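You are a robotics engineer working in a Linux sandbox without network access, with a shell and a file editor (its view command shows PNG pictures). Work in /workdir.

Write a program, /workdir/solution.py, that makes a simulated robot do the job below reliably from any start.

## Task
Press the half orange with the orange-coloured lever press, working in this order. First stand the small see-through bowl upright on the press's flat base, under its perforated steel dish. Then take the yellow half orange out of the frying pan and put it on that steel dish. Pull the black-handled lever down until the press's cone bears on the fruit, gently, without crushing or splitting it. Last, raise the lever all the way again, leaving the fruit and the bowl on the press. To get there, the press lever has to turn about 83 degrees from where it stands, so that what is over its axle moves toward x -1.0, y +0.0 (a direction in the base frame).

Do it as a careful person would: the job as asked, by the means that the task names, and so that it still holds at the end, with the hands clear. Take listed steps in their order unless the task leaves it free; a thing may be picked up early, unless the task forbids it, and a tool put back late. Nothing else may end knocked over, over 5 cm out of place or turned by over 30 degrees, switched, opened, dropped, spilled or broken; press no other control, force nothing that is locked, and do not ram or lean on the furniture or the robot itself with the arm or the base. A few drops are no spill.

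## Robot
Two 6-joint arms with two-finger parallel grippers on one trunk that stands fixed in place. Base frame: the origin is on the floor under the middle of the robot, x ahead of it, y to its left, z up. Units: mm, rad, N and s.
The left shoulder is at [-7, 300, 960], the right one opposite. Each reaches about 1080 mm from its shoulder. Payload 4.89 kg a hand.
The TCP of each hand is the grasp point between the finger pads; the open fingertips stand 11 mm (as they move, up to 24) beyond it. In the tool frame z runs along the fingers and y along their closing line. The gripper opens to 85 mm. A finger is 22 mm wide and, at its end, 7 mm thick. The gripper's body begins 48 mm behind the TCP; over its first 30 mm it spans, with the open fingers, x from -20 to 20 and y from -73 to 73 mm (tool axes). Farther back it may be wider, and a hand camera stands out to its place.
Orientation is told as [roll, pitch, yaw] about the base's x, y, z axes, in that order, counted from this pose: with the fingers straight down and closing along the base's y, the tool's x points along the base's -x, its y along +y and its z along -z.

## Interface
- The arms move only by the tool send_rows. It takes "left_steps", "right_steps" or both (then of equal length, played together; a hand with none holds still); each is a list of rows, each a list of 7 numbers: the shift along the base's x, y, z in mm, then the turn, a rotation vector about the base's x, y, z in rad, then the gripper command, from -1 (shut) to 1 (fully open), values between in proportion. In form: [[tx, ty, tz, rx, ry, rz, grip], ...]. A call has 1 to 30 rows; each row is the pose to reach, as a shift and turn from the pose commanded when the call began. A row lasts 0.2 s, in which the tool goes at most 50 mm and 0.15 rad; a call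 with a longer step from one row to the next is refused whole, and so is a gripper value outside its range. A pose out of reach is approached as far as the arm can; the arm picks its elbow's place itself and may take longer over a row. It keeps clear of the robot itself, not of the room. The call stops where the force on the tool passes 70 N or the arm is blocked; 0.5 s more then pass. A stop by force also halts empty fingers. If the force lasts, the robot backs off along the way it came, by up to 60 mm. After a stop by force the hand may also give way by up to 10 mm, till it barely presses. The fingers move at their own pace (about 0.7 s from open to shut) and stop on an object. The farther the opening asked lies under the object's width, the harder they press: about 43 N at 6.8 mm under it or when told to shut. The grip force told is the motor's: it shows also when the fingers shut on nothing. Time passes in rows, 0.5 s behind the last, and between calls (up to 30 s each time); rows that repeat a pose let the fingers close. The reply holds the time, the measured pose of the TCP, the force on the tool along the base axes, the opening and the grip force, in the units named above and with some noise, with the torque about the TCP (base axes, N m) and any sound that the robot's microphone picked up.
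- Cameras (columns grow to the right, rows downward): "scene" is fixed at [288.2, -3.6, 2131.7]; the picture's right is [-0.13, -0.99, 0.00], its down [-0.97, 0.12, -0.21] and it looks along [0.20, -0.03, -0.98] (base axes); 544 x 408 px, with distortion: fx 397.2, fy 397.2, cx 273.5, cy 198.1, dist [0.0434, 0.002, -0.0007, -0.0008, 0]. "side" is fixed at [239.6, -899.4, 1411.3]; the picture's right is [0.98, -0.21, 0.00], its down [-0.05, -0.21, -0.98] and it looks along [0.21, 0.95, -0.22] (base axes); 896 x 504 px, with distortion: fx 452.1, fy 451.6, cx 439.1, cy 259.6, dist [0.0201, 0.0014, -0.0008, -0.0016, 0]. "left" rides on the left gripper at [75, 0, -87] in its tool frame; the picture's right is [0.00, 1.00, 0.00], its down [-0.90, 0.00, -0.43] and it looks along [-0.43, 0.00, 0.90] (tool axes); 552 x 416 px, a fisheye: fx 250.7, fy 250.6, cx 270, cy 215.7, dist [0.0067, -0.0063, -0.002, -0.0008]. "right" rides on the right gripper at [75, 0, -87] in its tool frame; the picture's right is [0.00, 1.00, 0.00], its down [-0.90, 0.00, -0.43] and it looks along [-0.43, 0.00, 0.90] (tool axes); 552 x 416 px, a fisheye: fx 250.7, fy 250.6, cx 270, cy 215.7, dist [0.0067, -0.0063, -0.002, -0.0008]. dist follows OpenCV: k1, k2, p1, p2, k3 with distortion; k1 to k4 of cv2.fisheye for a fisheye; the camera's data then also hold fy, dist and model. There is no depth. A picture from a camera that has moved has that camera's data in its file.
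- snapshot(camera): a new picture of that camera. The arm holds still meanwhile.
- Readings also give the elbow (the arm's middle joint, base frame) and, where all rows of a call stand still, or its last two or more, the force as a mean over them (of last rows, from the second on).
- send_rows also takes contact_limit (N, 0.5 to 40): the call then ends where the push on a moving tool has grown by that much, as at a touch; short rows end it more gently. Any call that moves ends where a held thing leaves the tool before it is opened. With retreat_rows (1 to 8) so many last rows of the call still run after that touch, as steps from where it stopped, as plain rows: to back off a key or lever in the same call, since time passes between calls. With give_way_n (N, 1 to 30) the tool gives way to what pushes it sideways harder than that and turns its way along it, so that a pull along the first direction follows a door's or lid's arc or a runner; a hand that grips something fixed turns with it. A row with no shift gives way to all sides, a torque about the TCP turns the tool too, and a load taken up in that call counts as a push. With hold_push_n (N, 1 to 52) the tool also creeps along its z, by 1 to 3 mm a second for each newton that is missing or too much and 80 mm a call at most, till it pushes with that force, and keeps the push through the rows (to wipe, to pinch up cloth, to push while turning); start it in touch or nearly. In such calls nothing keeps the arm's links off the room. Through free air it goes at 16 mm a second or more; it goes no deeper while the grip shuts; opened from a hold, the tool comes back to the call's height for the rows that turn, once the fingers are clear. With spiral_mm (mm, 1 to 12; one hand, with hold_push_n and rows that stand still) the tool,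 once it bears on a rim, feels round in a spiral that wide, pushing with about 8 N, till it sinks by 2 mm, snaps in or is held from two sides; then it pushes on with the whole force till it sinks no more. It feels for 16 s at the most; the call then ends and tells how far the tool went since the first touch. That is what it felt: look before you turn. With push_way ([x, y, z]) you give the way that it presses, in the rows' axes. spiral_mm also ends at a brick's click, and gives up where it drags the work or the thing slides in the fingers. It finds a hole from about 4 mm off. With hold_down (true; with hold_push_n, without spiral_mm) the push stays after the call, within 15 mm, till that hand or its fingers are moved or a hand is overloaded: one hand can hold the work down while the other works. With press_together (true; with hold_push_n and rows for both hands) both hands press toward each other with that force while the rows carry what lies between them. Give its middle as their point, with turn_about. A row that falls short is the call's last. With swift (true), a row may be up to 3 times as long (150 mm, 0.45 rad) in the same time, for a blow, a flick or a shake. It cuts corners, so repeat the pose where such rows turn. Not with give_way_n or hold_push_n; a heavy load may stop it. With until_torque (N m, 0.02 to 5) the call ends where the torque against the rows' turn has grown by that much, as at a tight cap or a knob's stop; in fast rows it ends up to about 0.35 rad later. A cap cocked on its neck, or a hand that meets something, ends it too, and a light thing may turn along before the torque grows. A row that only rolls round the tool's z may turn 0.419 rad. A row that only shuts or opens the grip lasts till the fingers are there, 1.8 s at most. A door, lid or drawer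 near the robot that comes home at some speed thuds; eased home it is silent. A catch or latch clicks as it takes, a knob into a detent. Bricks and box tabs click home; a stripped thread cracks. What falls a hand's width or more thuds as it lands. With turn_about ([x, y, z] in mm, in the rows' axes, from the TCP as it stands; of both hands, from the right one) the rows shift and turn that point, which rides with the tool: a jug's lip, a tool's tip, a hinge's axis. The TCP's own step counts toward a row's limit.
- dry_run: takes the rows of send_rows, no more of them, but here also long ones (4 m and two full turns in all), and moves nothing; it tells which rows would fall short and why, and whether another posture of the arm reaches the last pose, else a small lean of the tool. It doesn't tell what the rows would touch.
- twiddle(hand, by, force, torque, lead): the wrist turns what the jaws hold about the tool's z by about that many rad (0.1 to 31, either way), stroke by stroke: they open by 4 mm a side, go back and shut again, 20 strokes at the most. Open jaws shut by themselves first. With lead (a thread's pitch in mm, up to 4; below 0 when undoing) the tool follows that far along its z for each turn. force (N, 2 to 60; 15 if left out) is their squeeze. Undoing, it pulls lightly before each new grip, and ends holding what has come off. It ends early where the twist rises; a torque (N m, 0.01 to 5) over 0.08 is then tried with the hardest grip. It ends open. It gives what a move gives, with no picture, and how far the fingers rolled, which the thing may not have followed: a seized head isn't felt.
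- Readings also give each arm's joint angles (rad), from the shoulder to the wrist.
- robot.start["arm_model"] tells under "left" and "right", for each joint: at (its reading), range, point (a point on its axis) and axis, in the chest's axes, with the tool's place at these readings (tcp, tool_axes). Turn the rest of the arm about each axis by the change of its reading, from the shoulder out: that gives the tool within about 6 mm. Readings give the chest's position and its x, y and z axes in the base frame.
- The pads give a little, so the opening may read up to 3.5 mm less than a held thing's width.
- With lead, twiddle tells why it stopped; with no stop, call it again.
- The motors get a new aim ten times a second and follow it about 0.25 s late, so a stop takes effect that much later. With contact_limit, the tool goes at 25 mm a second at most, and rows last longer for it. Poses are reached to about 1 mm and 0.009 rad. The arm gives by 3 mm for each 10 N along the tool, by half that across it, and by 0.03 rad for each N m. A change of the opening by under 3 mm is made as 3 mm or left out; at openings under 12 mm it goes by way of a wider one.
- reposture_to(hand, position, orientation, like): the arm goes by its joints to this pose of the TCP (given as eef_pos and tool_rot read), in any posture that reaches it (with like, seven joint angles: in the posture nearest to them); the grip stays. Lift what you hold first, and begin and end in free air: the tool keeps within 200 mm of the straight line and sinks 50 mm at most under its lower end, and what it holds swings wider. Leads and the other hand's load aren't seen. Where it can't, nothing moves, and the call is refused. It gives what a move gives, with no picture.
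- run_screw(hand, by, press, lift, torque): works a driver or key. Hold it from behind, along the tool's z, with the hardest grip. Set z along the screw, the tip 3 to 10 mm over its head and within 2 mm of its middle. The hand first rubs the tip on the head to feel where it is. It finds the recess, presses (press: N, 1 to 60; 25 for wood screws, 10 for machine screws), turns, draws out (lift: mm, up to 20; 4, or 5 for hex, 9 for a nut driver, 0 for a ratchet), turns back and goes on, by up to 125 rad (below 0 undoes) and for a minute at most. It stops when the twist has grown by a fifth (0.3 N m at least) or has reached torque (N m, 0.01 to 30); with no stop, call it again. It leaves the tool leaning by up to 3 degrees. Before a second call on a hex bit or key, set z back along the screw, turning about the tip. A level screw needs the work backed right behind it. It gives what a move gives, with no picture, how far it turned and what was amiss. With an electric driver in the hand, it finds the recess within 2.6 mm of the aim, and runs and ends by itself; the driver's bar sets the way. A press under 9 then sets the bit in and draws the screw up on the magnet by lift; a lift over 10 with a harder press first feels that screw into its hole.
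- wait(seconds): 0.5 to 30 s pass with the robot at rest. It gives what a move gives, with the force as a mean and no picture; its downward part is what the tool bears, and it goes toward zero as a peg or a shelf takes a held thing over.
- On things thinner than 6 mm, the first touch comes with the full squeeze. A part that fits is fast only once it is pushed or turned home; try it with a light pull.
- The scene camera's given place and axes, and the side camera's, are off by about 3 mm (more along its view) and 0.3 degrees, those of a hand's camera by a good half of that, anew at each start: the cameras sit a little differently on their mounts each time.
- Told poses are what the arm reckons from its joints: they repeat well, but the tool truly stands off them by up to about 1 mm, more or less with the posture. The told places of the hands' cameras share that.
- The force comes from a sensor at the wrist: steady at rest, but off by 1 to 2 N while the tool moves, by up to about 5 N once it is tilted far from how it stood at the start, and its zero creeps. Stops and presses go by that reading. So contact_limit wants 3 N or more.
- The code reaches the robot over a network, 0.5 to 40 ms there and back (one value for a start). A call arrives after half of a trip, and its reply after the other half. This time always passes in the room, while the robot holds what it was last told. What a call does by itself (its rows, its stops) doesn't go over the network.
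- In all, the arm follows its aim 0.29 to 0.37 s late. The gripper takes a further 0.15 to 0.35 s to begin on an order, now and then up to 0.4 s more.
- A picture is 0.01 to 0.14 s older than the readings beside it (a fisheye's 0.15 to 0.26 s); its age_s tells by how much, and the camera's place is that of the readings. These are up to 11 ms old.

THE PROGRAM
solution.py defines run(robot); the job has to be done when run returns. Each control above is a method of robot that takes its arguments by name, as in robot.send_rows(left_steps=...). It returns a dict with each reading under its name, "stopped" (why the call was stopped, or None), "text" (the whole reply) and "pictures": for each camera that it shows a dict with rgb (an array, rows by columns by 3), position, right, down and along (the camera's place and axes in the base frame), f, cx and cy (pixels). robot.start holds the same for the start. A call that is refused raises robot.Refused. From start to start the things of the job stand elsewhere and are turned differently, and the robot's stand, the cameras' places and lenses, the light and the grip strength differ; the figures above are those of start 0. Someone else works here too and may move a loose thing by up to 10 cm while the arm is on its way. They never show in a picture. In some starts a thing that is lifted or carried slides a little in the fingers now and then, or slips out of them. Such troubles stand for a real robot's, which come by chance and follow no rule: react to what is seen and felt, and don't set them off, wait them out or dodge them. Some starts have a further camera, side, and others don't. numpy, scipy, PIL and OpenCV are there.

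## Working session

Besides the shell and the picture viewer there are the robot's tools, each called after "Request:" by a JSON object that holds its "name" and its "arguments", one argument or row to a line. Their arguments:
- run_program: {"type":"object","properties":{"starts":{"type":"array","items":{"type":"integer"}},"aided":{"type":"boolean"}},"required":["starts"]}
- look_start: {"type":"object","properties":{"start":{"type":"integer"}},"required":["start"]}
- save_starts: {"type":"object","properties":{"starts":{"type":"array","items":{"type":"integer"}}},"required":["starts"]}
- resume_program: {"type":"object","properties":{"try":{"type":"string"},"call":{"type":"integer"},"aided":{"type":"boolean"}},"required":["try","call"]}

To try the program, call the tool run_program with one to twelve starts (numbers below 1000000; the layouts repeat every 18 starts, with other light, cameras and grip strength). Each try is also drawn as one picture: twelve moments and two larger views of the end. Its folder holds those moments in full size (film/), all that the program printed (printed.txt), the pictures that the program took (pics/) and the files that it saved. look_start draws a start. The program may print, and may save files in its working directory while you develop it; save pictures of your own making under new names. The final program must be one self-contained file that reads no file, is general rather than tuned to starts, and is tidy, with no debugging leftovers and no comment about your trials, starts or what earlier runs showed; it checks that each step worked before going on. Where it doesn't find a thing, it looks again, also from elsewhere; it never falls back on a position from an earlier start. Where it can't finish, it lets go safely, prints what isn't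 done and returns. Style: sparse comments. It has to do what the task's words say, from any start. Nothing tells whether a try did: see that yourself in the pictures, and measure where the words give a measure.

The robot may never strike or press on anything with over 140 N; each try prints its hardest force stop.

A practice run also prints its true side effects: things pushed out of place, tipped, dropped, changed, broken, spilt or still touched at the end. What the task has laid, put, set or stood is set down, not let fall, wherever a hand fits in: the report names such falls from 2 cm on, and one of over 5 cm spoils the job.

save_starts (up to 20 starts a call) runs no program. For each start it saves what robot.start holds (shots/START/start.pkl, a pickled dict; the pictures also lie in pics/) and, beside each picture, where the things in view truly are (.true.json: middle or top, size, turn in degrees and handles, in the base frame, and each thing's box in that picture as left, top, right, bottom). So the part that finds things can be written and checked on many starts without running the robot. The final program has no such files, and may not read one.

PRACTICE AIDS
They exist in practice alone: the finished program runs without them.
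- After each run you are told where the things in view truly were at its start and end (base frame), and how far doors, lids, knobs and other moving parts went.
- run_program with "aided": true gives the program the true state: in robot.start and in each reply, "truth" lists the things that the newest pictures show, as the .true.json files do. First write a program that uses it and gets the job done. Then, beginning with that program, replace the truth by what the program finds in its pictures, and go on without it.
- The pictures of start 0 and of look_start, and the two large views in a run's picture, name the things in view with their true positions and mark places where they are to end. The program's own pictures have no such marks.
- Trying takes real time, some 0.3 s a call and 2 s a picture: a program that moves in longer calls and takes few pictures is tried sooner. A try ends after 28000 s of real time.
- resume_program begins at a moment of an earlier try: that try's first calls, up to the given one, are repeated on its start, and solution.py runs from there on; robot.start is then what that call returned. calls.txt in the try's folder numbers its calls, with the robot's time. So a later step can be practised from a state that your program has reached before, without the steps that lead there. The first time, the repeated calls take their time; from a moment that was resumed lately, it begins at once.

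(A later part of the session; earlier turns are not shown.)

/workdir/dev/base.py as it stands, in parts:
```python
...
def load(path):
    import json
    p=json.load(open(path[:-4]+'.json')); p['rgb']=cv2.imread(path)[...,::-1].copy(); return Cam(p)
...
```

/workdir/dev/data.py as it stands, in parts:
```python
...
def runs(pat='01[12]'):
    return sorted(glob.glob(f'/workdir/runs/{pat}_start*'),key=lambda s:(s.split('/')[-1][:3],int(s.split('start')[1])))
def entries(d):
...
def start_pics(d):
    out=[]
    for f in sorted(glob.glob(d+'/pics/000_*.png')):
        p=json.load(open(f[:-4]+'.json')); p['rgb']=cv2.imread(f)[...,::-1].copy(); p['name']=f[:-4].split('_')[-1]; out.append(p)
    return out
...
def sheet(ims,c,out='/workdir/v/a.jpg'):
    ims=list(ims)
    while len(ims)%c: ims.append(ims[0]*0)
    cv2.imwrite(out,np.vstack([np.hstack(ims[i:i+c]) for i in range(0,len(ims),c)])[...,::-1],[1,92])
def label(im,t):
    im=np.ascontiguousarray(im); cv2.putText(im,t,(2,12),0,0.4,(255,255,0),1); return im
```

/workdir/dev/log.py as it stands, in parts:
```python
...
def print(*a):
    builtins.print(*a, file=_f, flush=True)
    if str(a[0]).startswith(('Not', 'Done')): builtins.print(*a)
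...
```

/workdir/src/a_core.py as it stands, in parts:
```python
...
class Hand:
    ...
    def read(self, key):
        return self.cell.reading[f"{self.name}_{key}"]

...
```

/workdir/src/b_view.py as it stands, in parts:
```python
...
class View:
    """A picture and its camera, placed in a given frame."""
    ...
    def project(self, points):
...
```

```bash
cd /workdir && for f in dev/stub.py dev/log.py dev/e2.py dev/data.py dev/base.py dev/t_plan.py; do echo "=== $f"; cat $f; done; ls dev runs
```

```text
=== dev/stub.py
def find_press(pictures):
    T = _T(CELL[0].robot.start); return Frame([*T['press dish']['top'][:2], 860])
def see_bowl(view, room):
    t = _T(CELL[0].robot.shot).get('clear bowl')
    return t and CELL[0].frame.from_base(np.array(t['centre']) + 23.5 * Z)
def see_fruit(view, room):
    t = _T(CELL[0].robot.shot).get('orange half')
    return t and CELL[0].frame.from_base(np.array([*t['centre'][:2], t['foot_top_z'][0]]))
=== dev/log.py


# ---- development logging
import pickle, time
np.set_printoptions(suppress=True, precision=1, linewidth=200)
LOG = []; CELL = []
import builtins
_f = open('log.txt', 'w')
def print(*a):
    builtins.print(*a, file=_f, flush=True)
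    if str(a[0]).startswith(('Not', 'Done')): builtins.print(*a)
def _T(reading): return {t['name']: t for t in reading.get('truth', [])}
_snap, _send, _plan, _init = Cell.snap, Hand.send, Hand.plan, Cell.__init__
class Spy:
    def __init__(s, robot): s.r = robot
    def __getattr__(s, k): return getattr(s.r, k)
    def snapshot(s, **k):
        s.shot = s.r.snapshot(**k); return s.shot
def init(self, robot):
    CELL.append(self); _init(self, Spy(robot))
def snap(self, camera):
    import inspect
    v = _snap(self, camera); T = _T(self.robot.shot); who = inspect.stack()[1].function
    if who == 'look_at': who = inspect.stack()[2].function
    p = dict(v.picture); rgb = p.pop('rgb')
    LOG.append(dict(pic=p, png=cv2.imencode('.png', rgb)[1], truth=T, who=who, camera=camera, frame=(self.frame.origin, self.frame.yaw), pose=(self.hand if camera == 'left' else self.helper).pose,
                    width=self.reading.get(camera + '_width'), clock=self.reading['clock']))
    pickle.dump(LOG, open('log.pkl', 'wb'))
    print('  SNAP', len(LOG) - 1, camera, who, *[f"{n[:6]} {self.frame.from_base(np.array(T[n]['centre']))} t{T[n]['tilt']}" for n in ('clear bowl', 'orange half') if n in T], T.get('press lever', {}).get('now', ''))
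    return v
def send(self, rows, **o):
    import inspect
    s = _send(self, rows, **o); who = '<'.join(f.function for f in inspect.stack()[1:5] if f.function not in ('play', 'run', '<module>'))
    print(self.read('eef_pos') and '', f"{self.cell.reading['clock']:.0f}", self.name[0], who, np.size(rows) // 6, self.pose[0], 'w', self.read('width'), self.read('gripper_force'), 'F', self.force, (s or '')[28:70])
    return s
def plan(self, goal, via=(), wish=None):
    t = time.time(); path = _plan(self, goal, via, wish)
    print('  PLAN', goal[0], 'NONE' if path is None else f'{self.clearance(path).min():.1f} mid {self.clearance(path)[len(path[0])//5:-len(path[0])//5].min():.1f} len {len(path[0])*5} top {path[0][:,2].max():.0f}', f'{time.time()-t:.1f}s'); return path
Cell.snap, Hand.send, Hand.plan, Cell.__init__ = snap, send, plan, init
=== dev/e2.py
def run(robot):
    j = Job(robot); j.survey(); h = j.hand; C = np.array([110, 277, 0.])
    j.find_fruit(np.array([110, 277, PAN_FLOOR])); assert j.take_fruit()
    del j.room.solids['fruit']
    p, r = h.pose; d = -r[:, 0]; depth = p[2] - PAN_FLOOR
    tilt = np.radians(25); R = turn(tilt * np.cross(d, Z)) @ r
    def at(rad, up): return C + rad * d + (PAN_FLOOR + 34 * np.sin(tilt) + up) * Z - depth * R[:, 2], R
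    h.play(stack([h.pose, raised(h.pose, 8), at(40, 4), at(60, 2)]), 5, touch=6); j.snap('left')
    h.slide(at(80, 2), step=1.5, touch=3); j.snap('left')
    h.slide(raised(h.pose, -6), step=1, touch=3); j.snap('left')
    h.grip(69); j.snap('left')
    h.slide(backed(h.pose, -9), step=1, touch=3); j.snap('left')
    for w in (65.5, 62.5): h.grip(w); 
    j.snap('left')
    h.play(stack([h.pose, (h.pose[0] + 6 * Z - 8 * d, R), (p + 20 * Z, r)]), 5, touch=6); j.snap('left')
    for i in range(14):
        h.slide((p + 90 * Z + (35 if i % 2 else -35) * X, r), step=14); j.snap('left')
        if h.read('gripper_force') < 2: break
    h.slide((p + 20 * Z, r)); j.release_fruit(); j.snap('left')
=== dev/data.py
import sys,glob,pickle,json,time,os
for f in sorted(glob.glob('/workdir/src/?_*.py')): exec(compile(open(f).read(),f,'exec'))
np.set_printoptions(suppress=True,precision=1,linewidth=200)
def runs(pat='01[12]'):
    return sorted(glob.glob(f'/workdir/runs/{pat}_start*'),key=lambda s:(s.split('/')[-1][:3],int(s.split('start')[1])))
def entries(d):
    L=pickle.load(open(d+'/log.pkl','rb')); dish=[l['truth']['press dish']['top'] for l in L if 'press dish' in l['truth']][0]; fr=Frame([*dish[:2],860]); out=[]
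    for i,l in enumerate(L):
        if 'png' not in l: continue
        p=dict(l['pic'],rgb=cv2.imdecode(l['png'],1)); l['picture']=p; l['view']=View(p,fr); l['true_frame']=fr; l['tag']=d.split('/')[-1].replace('start','')+f':{i}'
        T=l['truth']; b=T.get('clear bowl'); o=T.get('orange half')
        l['bowl']=b and fr.from_base(np.array(b['centre'])+23.5*Z); l['btilt']=b and b['tilt']
        l['fruit']=o and fr.from_base(np.array([*o['centre'][:2],o['foot_top_z'][0]])); l['ftilt']=o and o['tilt']; out.append(l)
    return out
def start_pics(d):
    out=[]
    for f in sorted(glob.glob(d+'/pics/000_*.png')):
        p=json.load(open(f[:-4]+'.json')); p['rgb']=cv2.imread(f)[...,::-1].copy(); p['name']=f[:-4].split('_')[-1]; out.append(p)
    return out
def room0():
    r=Room(); r.set_pan(np.array([110,277,170.])); r.set_pot(np.array([281,-35,67.])); return r
def rect(v,c,half=90,step=0.7,img=None):
    a=np.arange(-half,half,step); P=np.stack(np.meshgrid(a,-a,[0.]),-1)[:,:,0]+c; uv=v.project(P).astype(np.float32)
    return cv2.remap(v.rgb if img is None else img,uv[...,0],uv[...,1],cv2.INTER_CUBIC)
def sheet(ims,c,out='/workdir/v/a.jpg'):
    ims=list(ims)
    while len(ims)%c: ims.append(ims[0]*0)
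    cv2.imwrite(out,np.vstack([np.hstack(ims[i:i+c]) for i in range(0,len(ims),c)])[...,::-1],[1,92])
def label(im,t):
    im=np.ascontiguousarray(im); cv2.putText(im,t,(2,12),0,0.4,(255,255,0),1); return im
=== dev/base.py
import numpy as np, cv2, pickle
from scipy.spatial.transform import Rotation as Rot
R0=np.diag([-1.,1,-1])
def unit(v):
    v=np.asarray(v,float); return v/np.linalg.norm(v)
def rv(v): return Rot.from_rotvec(np.asarray(v,float)).as_matrix()
def tool_R(rpy): return Rot.from_euler('xyz',rpy).as_matrix()@R0
def frame(z,x):
    z=unit(z); x=np.asarray(x,float); x=unit(x-z*(x@z)); return np.column_stack([x,np.cross(z,x),z])
class Cam:
    def __init__(s,p):
        s.rgb=p.get('rgb'); s.pos=np.array(p['position'],float)
        M=np.array([p['right'],p['down'],p['along']],float); u,_,vt=np.linalg.svd(M); s.M=u@vt
        s.fx=p['f']; s.fy=p.get('fy',p['f']); s.cx=p['cx']; s.cy=p['cy']
        s.k=np.zeros(5); d=np.ravel(p.get('dist',[])); s.k[:len(d)]=d; s.fish=p.get('model')=='fisheye'
    def project(s,P):
        Q=(np.asarray(P,float)-s.pos)@s.M.T; x,y,z=Q[...,0],Q[...,1],Q[...,2]; k=s.k
        if s.fish:
            r=np.hypot(x,y)+1e-9; t=np.arctan2(r,z); t2=t*t
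            g=t*(1+t2*(k[0]+t2*(k[1]+t2*(k[2]+t2*k[3]))))/r; u,v=x*g,y*g
        else:
            z=np.maximum(z,1e-3); x=x/z; y=y/z; r2=x*x+y*y; g=1+r2*(k[0]+r2*(k[1]+r2*k[4]))
            u=x*g+2*k[2]*x*y+k[3]*(r2+2*x*x); v=y*g+k[2]*(r2+2*y*y)+2*k[3]*x*y
        return np.stack([u*s.fx+s.cx,v*s.fy+s.cy],-1)
    def ray(s,uv):
        uv=np.asarray(uv,float); u=(uv[...,0]-s.cx)/s.fx; v=(uv[...,1]-s.cy)/s.fy; k=s.k
        if s.fish:
            rd=np.hypot(u,v)+1e-9; t=rd.copy()
            for _ in range(12):
                t2=t*t; t=rd/(1+t2*(k[0]+t2*(k[1]+t2*(k[2]+t2*k[3]))))
            d=np.stack([u/rd*np.sin(t),v/rd*np.sin(t),np.cos(t)],-1)
        else:
            x,y=u,v
            for _ in range(12):
                r2=x*x+y*y; g=1+r2*(k[0]+r2*(k[1]+r2*k[4]))
                x,y=(u-2*k[2]*x*y-k[3]*(r2+2*x*x))/g,(v-k[2]*(r2+2*y*y)-2*k[3]*x*y)/g
            d=np.stack([x,y,np.ones_like(x)],-1); d/=np.linalg.norm(d,axis=-1,keepdims=True)
        return d@s.M
    def on_plane(s,uv,val,ax=2):
        d=s.ray(uv); return s.pos+d*((val-s.pos[ax])/d[...,ax])[...,None]
def load(path):
    import json
    p=json.load(open(path[:-4]+'.json')); p['rgb']=cv2.imread(path)[...,::-1].copy(); return Cam(p)
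def ortho(cam,ax,val,r0,r1,step=1.0):
    """view on plane coord[ax]=val; r0 -> columns, r1 -> rows"""
    o=[i for i in range(3) if i!=ax]
    a=np.arange(r0[0],r0[1],step*np.sign(r0[1]-r0[0])); b=np.arange(r1[0],r1[1],step*np.sign(r1[1]-r1[0]))
    A,B=np.meshgrid(a,b); P=np.zeros(A.shape+(3,)); P[...,ax]=val; P[...,o[0]]=A; P[...,o[1]]=B
    uv=cam.project(P).astype(np.float32)
    return cv2.remap(cam.rgb,uv[...,0],uv[...,1],cv2.INTER_CUBIC),a,b
def grid(im,a,b,g=50):
    im=np.ascontiguousarray(im[...,::-1]).copy(); ov=im.copy()
    for v in range(int(np.ceil(a.min()/g))*g,int(a.max())+1,g):
        i=int(np.argmin(abs(a-v))); cv2.line(ov,(i,0),(i,im.shape[0]),(0,255,0),1); cv2.putText(im,str(v),(i+2,12),0,0.4,(0,0,255),1);cv2.putText(ov,str(v),(i+2,12),0,0.4,(0,0,255),1)
    for v in range(int(np.ceil(b.min()/g))*g,int(b.max())+1,g):
        i=int(np.argmin(abs(b-v))); cv2.line(ov,(0,i),(im.shape[1],i),(0,255,0),1); cv2.putText(im,str(v),(2,i-2),0,0.4,(0,0,255),1);cv2.putText(ov,str(v),(2,i-2),0,0.4,(0,0,255),1)
    return cv2.addWeighted(im,0.7,ov,0.3,0)
class Bot:
    def __init__(s,robot):
        s.robot=robot; s.last=robot.start
        s.grip={h:robot.start[h+'_width']/42.5-1 for h in('left','right')}
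        s.grip={h:float(np.clip(g,-1,1)) for h,g in s.grip.items()}
    def pose(s,h): return np.array(s.last[h+'_eef_pos'],float),tool_R(s.last[h+'_tool_rot'])
    def go(s,h,p=None,R=None,w=None,step=40,turn=0.13,hold=0,**kw):
        p0,Ra=s.pose(h); p=p0 if p is None else np.asarray(p,float); R=Ra if R is None else R
        if w is not None: s.grip[h]=float(np.clip(w/42.5-1,-1,1))
        d=p-p0; r=Rot.from_matrix(R@Ra.T).as_rotvec()
        n=max(1,int(np.ceil(max(np.linalg.norm(d)/step,np.linalg.norm(r)/turn))))
        ts=[(i+1)/n for i in range(n)]+[1]*hold; t0=0
        while ts:
            c,ts=ts[:30],ts[30:]
            rows=[[*map(float,d*(t-t0)),*map(float,r*(t-t0)),s.grip[h]] for t in c]; t0=c[-1]
            s.last=s.robot.send_rows(**{h+'_steps':rows},**kw)
            if s.last['stopped']: print('STOP',h,s.last['stopped'][28:60]); break
        return s.last
    def snap(s,c):
        r=s.robot.snapshot(camera=c); return Cam(r['pictures'][c])
=== dev/t_plan.py
import sys,time,pickle
exec(open('/workdir/src/a_core.py').read())
np.set_printoptions(suppress=True,precision=1,linewidth=200)
import json,glob
class FakeCell:
    def __init__(s,n):
        s.reading=pickle.load(open(f'/workdir/shots/{n}/start.pkl','rb')); s.T={}
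        for f in glob.glob(f'/workdir/shots/{n}/pics/*.true.json'):
            for t in json.load(open(f))['things']: s.T[t['name']]=t
        s.frame=Frame([*s.T['press dish']['top'][:2],860]); s.room=Room(); s.room.set_pan(np.array([110,277,170.])); s.room.set_pot(np.array([281,-35,67.]))
        s.bowl=s.frame.from_base(np.array([*s.T['clear bowl']['centre'][:2],907.]))
    def put(s,h,pose,w=None):
        s.reading[h+'_eef_pos']=s.frame.to_base(pose[0]); s.reading[h+'_tool_rot']=Rotation.from_matrix(pose[1]@FINGERS_DOWN).as_euler('xyz')
        if w is not None: s.reading[h+'_width']=w
if __name__=='__main__':
    c=FakeCell(0); L=Hand(c,'left'); Rr=Hand(c,'right')
    print(L.arm.offset,L.arm.fore_offset,L.arm.upper,L.arm.fore,L.arm.wrist,L.arm.tool,Rr.arm.offset,Rr.arm.fore_offset)
    b,_,m=L.arm.posture(c.frame.to_base(L.pose[0]),L.pose[1]); print(b[0],c.reading['left_elbow'],m,b[7:]); print(L.clearance(L.pose),Rr.clearance(Rr.pose))
    t=time.time(); path=L.plan((np.array([170,110,130.]),axes_from(np.array([.2,0,-1]),-Y))); print(time.time()-t); print(np.c_[path[0],L.clearance(path)][::8])
dev:
base.py
data.py
e1.py
e2.py
ex1.py
ex2.py
ex3.py
ex4.py
kin.py
log.py
s1.py
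s2.py
s3.py
s4.py
s5.py
stub.py
t_plan.py
t_plan2.py
world.py

runs:
002_start0
003_start14
004_start0
005_start0
006_start4
007_start0
008_start0
009_start0
010_start0
011_start1
011_start2
011_start3
011_start4
011_start5
011_start6
012_start10
012_start11
012_start12
012_start13
012_start14
012_start15
012_start16
012_start17
012_start21
012_start7
012_start8
012_start9
013_start8
014_start8
015_start8
016_start8
```

```bash
cd /workdir; cat pics.py rep.py; ls shots/0 shots/0/pics; cat shots/0/pics/000_scene.true.json | head -c 3500
```

```text
import sys,pickle,cv2,numpy as np
# pics.py cols scale run_start:idx,idx ...  -> v/a.jpg
c,sc=int(sys.argv[1]),float(sys.argv[2]); ims=[]
for a in sys.argv[3:]:
    r,ix=a.split(':'); r=r.replace('_','_start'); L=pickle.load(open(f'runs/{r}/log.pkl','rb'))
    for i in ix.split(','):
        im=cv2.imdecode(L[int(i)]['png'],1)[...,::-1]; im=cv2.resize(im,(int(552*sc),int(416*sc)),interpolation=cv2.INTER_AREA if sc<1 else cv2.INTER_CUBIC)
        cv2.putText(im,f"{r} {i} {L[int(i)]['who']}",(3,14),0,0.45,(0,255,255),1); ims.append(im)
while len(ims)%c: ims.append(ims[0]*0)
cv2.imwrite('v/a.jpg',np.vstack([np.hstack(ims[i:i+c]) for i in range(0,len(ims),c)]),[1,90])
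import sys,re,glob
# rep.py RUN : notable events of each try
for d in sorted(glob.glob(f'runs/{sys.argv[1]}_*'),key=lambda s:int(s.split('start')[1])):
    print('==',d); last={}
    for l in open(d+'/log.txt'):
        note=''
        if 'SNAP' in l:
            for n,v in re.findall(r'(clear|orange) +\[([^\]]*)\]',l):
                v=[float(x) for x in v.split()]
                if n in last and sum((a-b)**2 for a,b in zip(v,last[n]))>36 and not re.search('carry|release',l) and not (abs(v[0]+5)<15 and abs(v[1])<10): note+=f' MOVED {n} {last[n]}->{v}'
                last[n]=v
            if note: print(l[:32].strip(),note)
        elif 'held thing' in l or 'NONE' in l or 'Not' in l or 'ERR' in l or ('PLAN' in l and float(l.split('mid ')[1].split()[0])<3) or (re.search(r'\): |: the',l) and not re.search('slide<(release|take_fruit)|swing',l)): print(l[:150].rstrip())
shots/0:
pics
start.pkl

shots/0/pics:
000_left.json
000_left.png
000_left.true.json
000_right.json
000_right.png
000_right.true.json
000_scene.json
000_scene.png
000_scene.true.json
000_side.json
000_side.png
000_side.true.json
{"time_s": 0.0, "things": [{"name": "clear bowl", "centre": [787.0, -49.0, 883.0], "size": [128.0, 125.0, 47.0], "yaw": 98.0, "tilt": 0, "foot_top_z": [860.0, 907.0], "box": [248, 108, 286, 146]}, {"name": "press foot", "top": [535.0, -160.0, 874.0], "size": [90.0, 90.0], "yaw": -90.0}, {"name": "orange half", "centre": [650.0, 115.0, 1005.0], "size": [68.0, 68.0, 33.0], "yaw": 0.0, "tilt": 0, "foot_top_z": [989.0, 1022.0], "box": [206, 154, 228, 176]}, {"name": "press dish", "top": [540.0, -160.0, 1032.0], "size": [80.0, 80.0], "yaw": -90.0}, {"name": "press lever", "centre": [627.0, -160.0, 1221.0], "handles": [[648.0, -160.0, 1316.0]], "moves": "turns", "axis": [0.0, 1.0, 0.0],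 "pivot": [615.0, -160.0, 1078.0], "now": 95.0, "shut_open": [0.0, 95.0], "box": [301, 89, 329, 157]}, {"name": "ginger root", "centre": [663.0, -289.0, 1574.0], "size": [58.0, 39.0, 21.0], "yaw": 60.0, "tilt": 0, "foot_top_z": [1563.0, 1584.0], "box": [403, 0, 440, 26]}, {"name": "steel plate", "centre": [700.0, -300.0, 1570.0], "size": [210.0, 210.0, 24.0], "yaw": 0.0, "tilt": 0, "foot_top_z": [1558.0, 1582.0], "box": [375, -16, 483, 53]}, {"name": "yellow-rimmed sieve", "centre": [700.0, -334.0, 1610.0], "size": [283.0, 216.0, 56.0], "yaw": -90.0, "tilt": 0, "foot_top_z": [1582.0, 1638.0], "box": [372, -17, 501, 54]}]}
```

```bash
cd /workdir && cat > /tmp/a.py <<'E'
exec(open('/workdir/dev/data.py').read())
ims=[]
for n in [0,1,2,3,5,7,8,10,13,16,17,12]:
    s=pickle.load(open(f'shots/{n}/start.pkl','rb'))
    ims.append(label(s['pictures']['scene']['rgb'].copy(),f"{n} {list(s['pictures'])}"))
sheet(ims,4)
E
python3 /tmp/a.py
```

```text
(no output)
```

View /workdir/v/a.jpg

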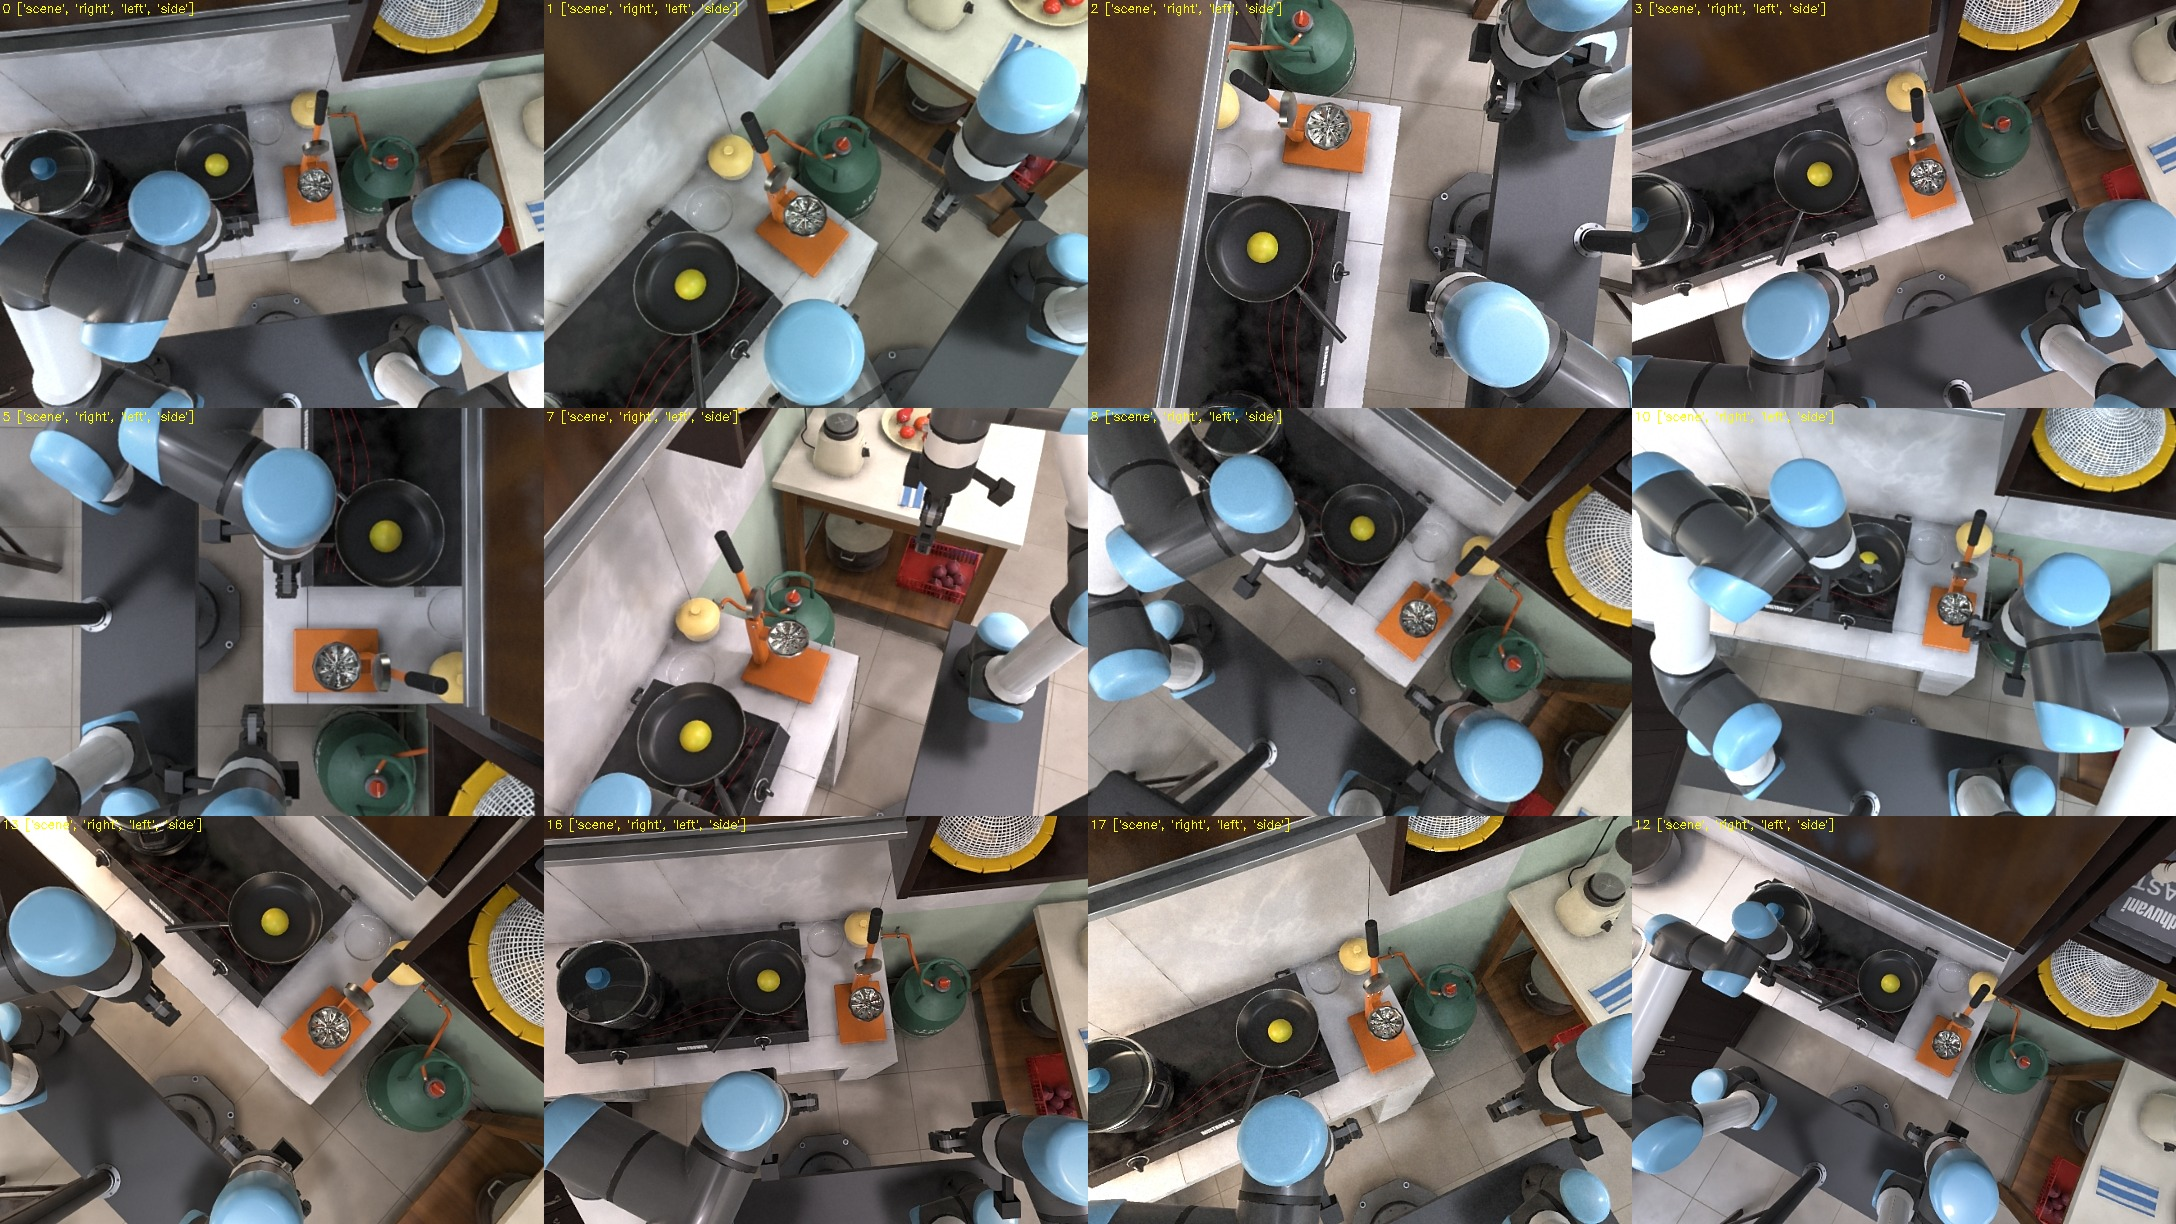

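```bash
cd /workdir && cat > /tmp/a.py <<'E'
exec(open('/workdir/dev/data.py').read())
ims=[]
for d in [runs()[i] for i in (0,3,6,9,12)]:
    S={p['name']:p for p in start_pics(d)}; E=entries(d)
    for im,t in ((S['left']['rgb'],'L0'),(S['right']['rgb'],'R0'),(E[0]['view'].rgb,'R1'),(E[1]['view'].rgb,'L1')):
        ims.append(label(cv2.resize(im,None,fx=.85,fy=.85,interpolation=cv2.INTER_AREA),E[0]['tag']+t))
sheet(ims,4)
for n in range(18):
    s=pickle.load(open(f'shots/{n}/start.pkl','rb')); print(n,list(s['pictures']),s['left_eef_pos'],s['right_eef_pos'],s['left_tool_rot'],s['right_tool_rot'],s['chest position'],np.round(s['chest axes'][0],2))
E
python3 /tmp/a.py
```

```text
0 ['scene', 'right', 'left', 'side'] [377.2, 88.6, 1447.5] [331.2, -202.4, 1447.2] [0.002, 0.0, -0.002] [0.0, 0.0, 0.0] [0.0, -0.1, 959.8] [1. 0. 0.]
1 ['scene', 'right', 'left', 'side'] [364.1, 133.3, 1447.8] [351.1, -165.4, 1447.7] [0.0, 0.0, 0.0] [0.0, -0.002, 0.0] [0.0, 0.1, 960.1] [1. 0. 0.]
2 ['scene', 'right', 'left', 'side'] [374.1, 104.5, 1447.9] [338.6, -189.9, 1447.4] [0.0, -0.002, 0.0] [0.0, 0.0, 0.0] [0.1, -0.0, 960.0] [1. 0. 0.]
3 ['scene', 'right', 'left', 'side'] [364.8, 132.9, 1447.8] [325.7, -210.4, 1447.5] [0.0, 0.0, 0.0] [0.0, 0.0, 0.0] [0.0, 0.0, 960.0] [1. 0. 0.]
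4 ['scene', 'right', 'left', 'side'] [373.9, 103.2, 1447.6] [339.9, -187.8, 1447.9] [0.0, 0.0, 0.0] [-0.002, -0.004, 0.0] [-0.1, -0.0, 960.0] [1. 0. 0.]
5 ['scene', 'right', 'left', 'side'] [377.7, 88.3, 1447.4] [337.5, -191.5, 1447.3] [0.0, 0.0, 0.0] [0.0, 0.0, 0.0] [-0.0, 0.0, 959.9] [1. 0. 0.]
6 ['scene', 'right', 'left', 'side'] [377.3, 89.9, 1447.7] [341.3, -183.9, 1448.1] [0.0, 0.0, 0.0] [0.002, -0.002, 0.0] [0.1, -0.1, 960.0] [1. 0. 0.]
7 ['scene', 'right', 'left', 'side'] [512.9, 281.8, 1229.2] [290.3, -257.5, 1472.1] [0.0, 0.0, 0.0] [0.0, -0.002, 0.0] [-0.1, 0.0, 960.0] [1. 0. 0.]
8 ['scene', 'right', 'left', 'side'] [367.8, 124.2, 1447.2] [318.0, -222.5, 1447.7] [0.0, 0.0, 0.0] [0.0, 0.0, 0.0] [-0.0, -0.1, 960.0] [1. 0. 0.]
9 ['scene', 'right', 'left', 'side'] [383.3, 61.6, 1447.8] [311.6, -230.6, 1447.8] [0.0, 0.0, 0.002] [0.002, -0.001, -0.001] [0.0, -0.1, 960.0] [1. 0. 0.]
10 ['scene', 'right', 'left', 'side'] [382.0, 67.9, 1447.2] [321.4, -217.7, 1447.4] [0.0, 0.0, -0.002] [0.0, 0.0, 0.0] [0.2, -0.0, 960.0] [1. 0. 0.]
11 ['scene', 'right', 'left', 'side'] [380.0, 78.5, 1447.4] [328.2, -207.0, 1447.5] [0.002, 0.002, 0.0] [0.0, 0.0, 0.0] [-0.2, -0.0, 959.9] [1. 0. 0.]
12 ['scene', 'right', 'left', 'side'] [512.4, 282.2, 1229.5] [294.0, -252.8, 1447.5] [0.0, 0.0, 0.0] [0.0, 0.0, 0.002] [0.1, -0.1, 959.8] [1. 0. 0.]
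13 ['scene', 'right', 'left', 'side'] [380.8, 76.8, 1446.7] [318.2, -221.7, 1447.4] [0.0, 0.002, 0.0] [0.0, 0.0, 0.0] [0.0, 0.1, 959.9] [1. 0. 0.]
14 ['scene', 'right', 'left', 'side'] [374.1, 102.9, 1447.4] [337.8, -190.3, 1447.8] [0.0, 0.0, 0.0] [0.0, -0.003, 0.0] [-0.1, 0.0, 960.0] [1. 0. 0.]
15 ['scene', 'right', 'left', 'side'] [373.5, 105.3, 1447.8] [337.7, -190.2, 1448.1] [0.0, -0.002, 0.0] [0.003, -0.003, 0.005] [-0.0, -0.1, 959.9] [1. 0. 0.]
16 ['scene', 'right', 'left', 'side'] [381.2, 72.7, 1446.9] [306.1, -238.2, 1447.8] [0.002, 0.0, 0.003] [0.0, 0.0, 0.0] [-0.1, 0.2, 960.0] [1. 0. 0.]
17 ['scene', 'right', 'left', 'side'] [373.4, 103.8, 1448.3] [316.1, -225.2, 1447.5] [0.0, -0.002, -0.004] [0.0, 0.0, 0.0] [-0.1, 0.2, 959.9] [1. 0. 0.]
```

View /workdir/v/a.jpg

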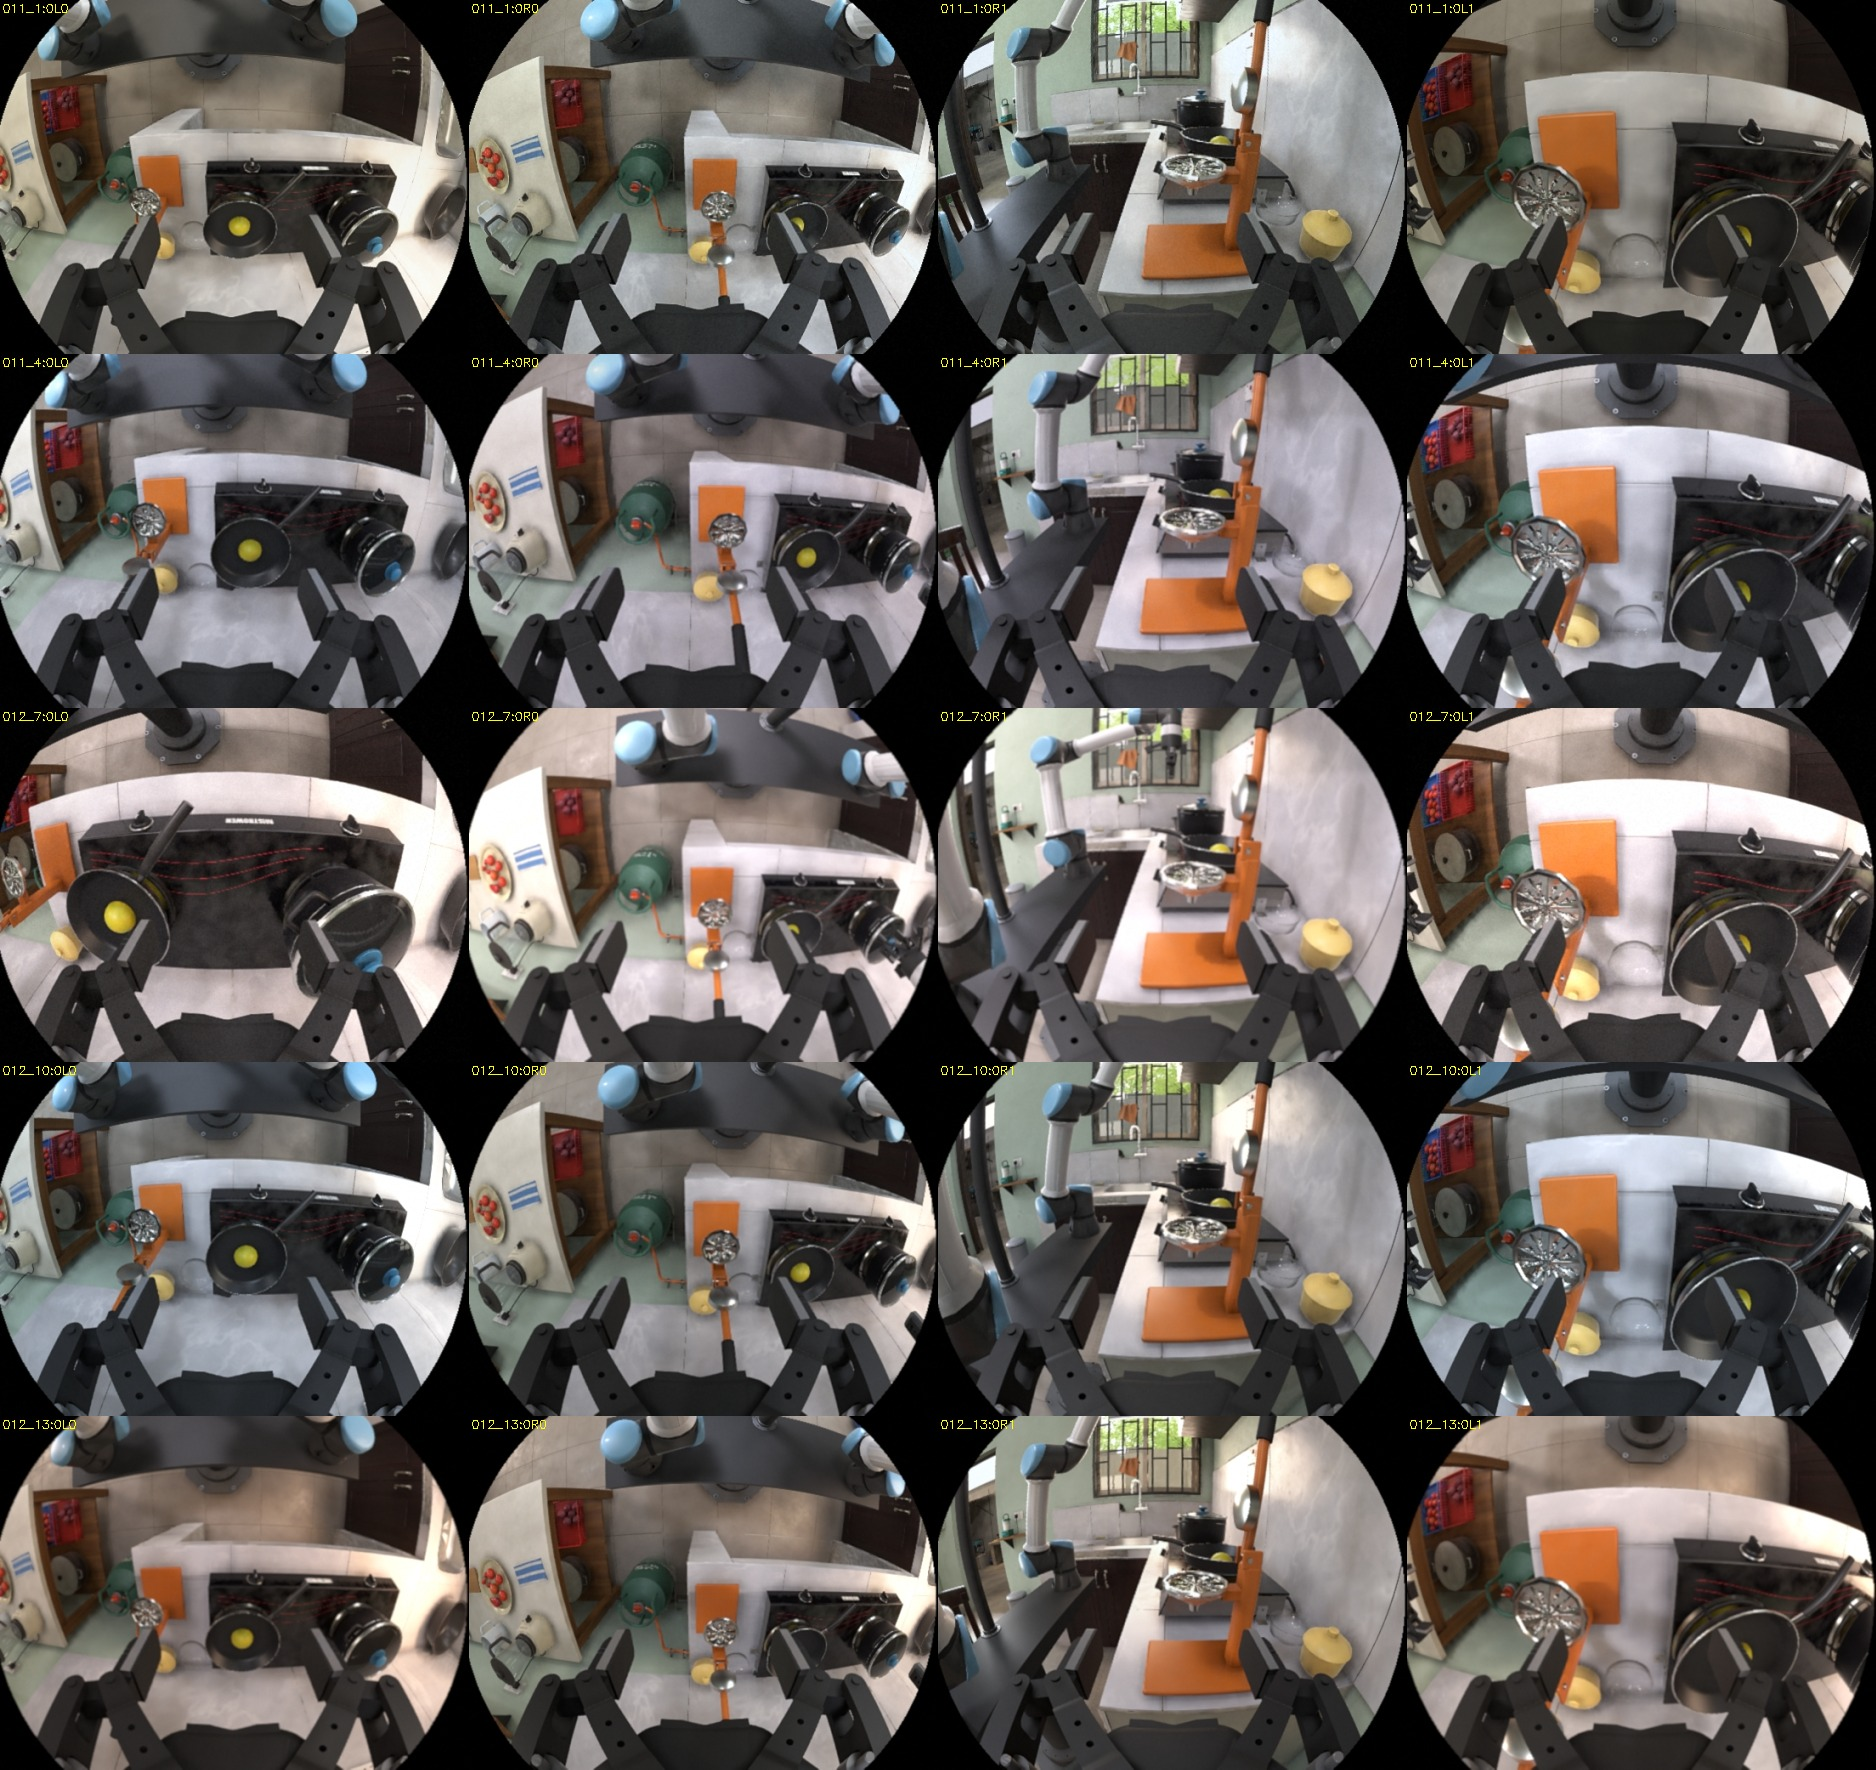

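```bash
cd /workdir && cat > /tmp/a.py <<'E'
exec(open('/workdir/dev/data.py').read())
def hsv(v,P):
    uv=v.project(np.array(P,float)).round().astype(int); x,y=uv
    p=v.rgb[y-1:y+2,x-1:x+2].reshape(-1,3).mean(0)
    return cv2.cvtColor(np.float32(p/255)[None,None],cv2.COLOR_RGB2HSV)[0,0]*(1,100,100)
np.set_printoptions(precision=0)
for d in runs():
    E=entries(d); fr=E[0]['true_frame']; S={p['name']:View(p,fr) for p in start_pics(d)}
    ff=[e for e in E if e['who']=='find_fruit']
    print(E[0]['tag'],'base',hsv(S['scene'],(-80,55,14)),hsv(E[1]['view'],(-60,30,14)),hsv(E[0]['view'],(-40,-30,14)),'pot',hsv(E[0]['view'],(270,-70,40)),'fruit',hsv(S['scene'],(110,275,150)),hsv(ff[0]['view'],ff[0]['fruit']+(0,0,25)),hsv(E[0]['view'],(110,275,158)))
print([ (i,e['camera'],e['who']) for i,e in enumerate(E)])
E
python3 /tmp/a.py; python3 pics.py 5 0.7 011_1:2,3,4,5,6,7,8,9,10,11,12,13,14,15,16,17,18,19
```

```text
011_1:0 base [25. 55. 80.] [26. 78. 68.] [24. 66. 68.] pot [44. 50. 40.] fruit [57. 68. 83.] [53. 75. 72.] [57. 64. 63.]
011_2:0 base [22. 62. 83.] [23. 74. 82.] [23. 70. 83.] pot [39. 49. 57.] fruit [53. 70. 85.] [50. 71. 77.] [54. 69. 77.]
011_3:0 base [22. 66. 91.] [25. 74. 75.] [21. 51. 73.] pot [44. 44. 55.] fruit [52. 71. 81.] [56. 71. 70.] [60. 58. 58.]
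011_4:0 base [23. 72. 84.] [25. 72. 91.] [23. 68. 84.] pot [39. 47. 62.] fruit [53. 71. 59.] [54. 67. 78.] [53. 69. 65.]
011_5:0 base [22. 61. 78.] [25. 74. 80.] [24. 68. 83.] pot [40. 47. 55.] fruit [55. 73. 54.] [56. 71. 68.] [55. 64. 59.]
011_6:0 base [18. 28. 68.] [23. 79. 80.] [22. 59. 94.] pot [39. 52. 71.] fruit [52. 70. 69.] [50. 71. 75.] [55. 69. 69.]
012_7:0 base [21. 65. 85.] [ 28.  70. 100.] [24. 69. 96.] pot [38. 51. 62.] fruit [50. 75. 90.] [52. 71. 99.] [53. 65. 86.]
012_8:0 base [17. 25. 78.] [ 27.  71. 100.] [24. 62. 82.] pot [41. 48. 52.] fruit [53. 66. 74.] [59. 69. 79.] [56. 71. 64.]
012_9:0 base [23. 66. 77.] [ 25.  76. 100.] [23. 62. 92.] pot [38. 55. 57.] fruit [52. 73. 76.] [53. 72. 88.] [51. 63. 74.]
012_10:0 base [24. 71. 86.] [26. 72. 83.] [23. 64. 77.] pot [41. 51. 49.] fruit [55. 73. 76.] [58. 68. 69.] [52. 53. 48.]
012_11:0 base [24. 76. 86.] [24. 80. 83.] [24. 57. 84.] pot [40. 56. 56.] fruit [49. 80. 73.] [49. 78. 81.] [52. 60. 74.]
012_12:0 base [22. 74. 66.] [24. 78. 86.] [24. 55. 86.] pot [43. 47. 54.] fruit [54. 71. 73.] [51. 75. 85.] [59. 54. 68.]
012_13:0 base [23. 74. 80.] [23. 78. 84.] [22. 66. 70.] pot [38. 58. 57.] fruit [50. 76. 80.] [49. 76. 74.] [53. 56. 65.]
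012_14:0 base [21. 57. 75.] [24. 73. 94.] [22. 66. 84.] pot [37. 49. 55.] fruit [53. 68. 70.] [53. 69. 93.] [53. 68. 74.]
012_15:0 base [25. 66. 66.] [26. 74. 76.] [23. 69. 66.] pot [41. 51. 39.] fruit [58. 70. 76.] [56. 71. 74.] [54. 58. 61.]
012_16:0 base [21. 69. 63.] [23. 75. 82.] [22. 67. 83.] pot [39. 51. 51.] fruit [50. 75. 69.] [52. 72. 73.] [53. 64. 79.]
012_17:0 base [23. 73. 78.] [25. 76. 81.] [23. 61. 79.] pot [40. 55. 55.] fruit [53. 70. 83.] [53. 75. 74.] [55. 59. 68.]
012_21:0 base [22. 72. 85.] [23. 75. 83.] [23. 73. 63.] pot [39. 52. 43.] fruit [53. 74. 67.] [51. 71. 55.] [53. 58. 48.]
[(0, 'right', 'survey'), (1, 'left', 'survey'), (2, 'left', 'find_bowl'), (3, 'left', 'take_bowl'), (4, 'left', 'take_bowl'), (5, 'left', 'carry_bowl'), (6, 'left', 'carry_bowl'), (7, 'right', 'carry_bowl'), (8, 'right', 'release_bowl'), (9, 'left', 'find_bowl'), (10, 'left', 'take_bowl'), (11, 'left', 'carry_bowl'), (12, 'left', 'carry_bowl'), (13, 'right', 'carry_bowl'), (14, 'right', 'release_bowl'), (15, 'left', 'find_bowl'), (16, 'left', 'find_fruit'), (17, 'left', 'take_fruit'), (18, 'left', 'carry_fruit'), (19, 'left', 'carry_fruit'), (20, 'right', 'carry_fruit'), (21, 'left', 'find_fruit'), (22, 'left', 'press'), (23, 'right', 'press'), (24, 'right', 'press'), (25, 'left', 'press'), (26, 'right', 'press')]
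```

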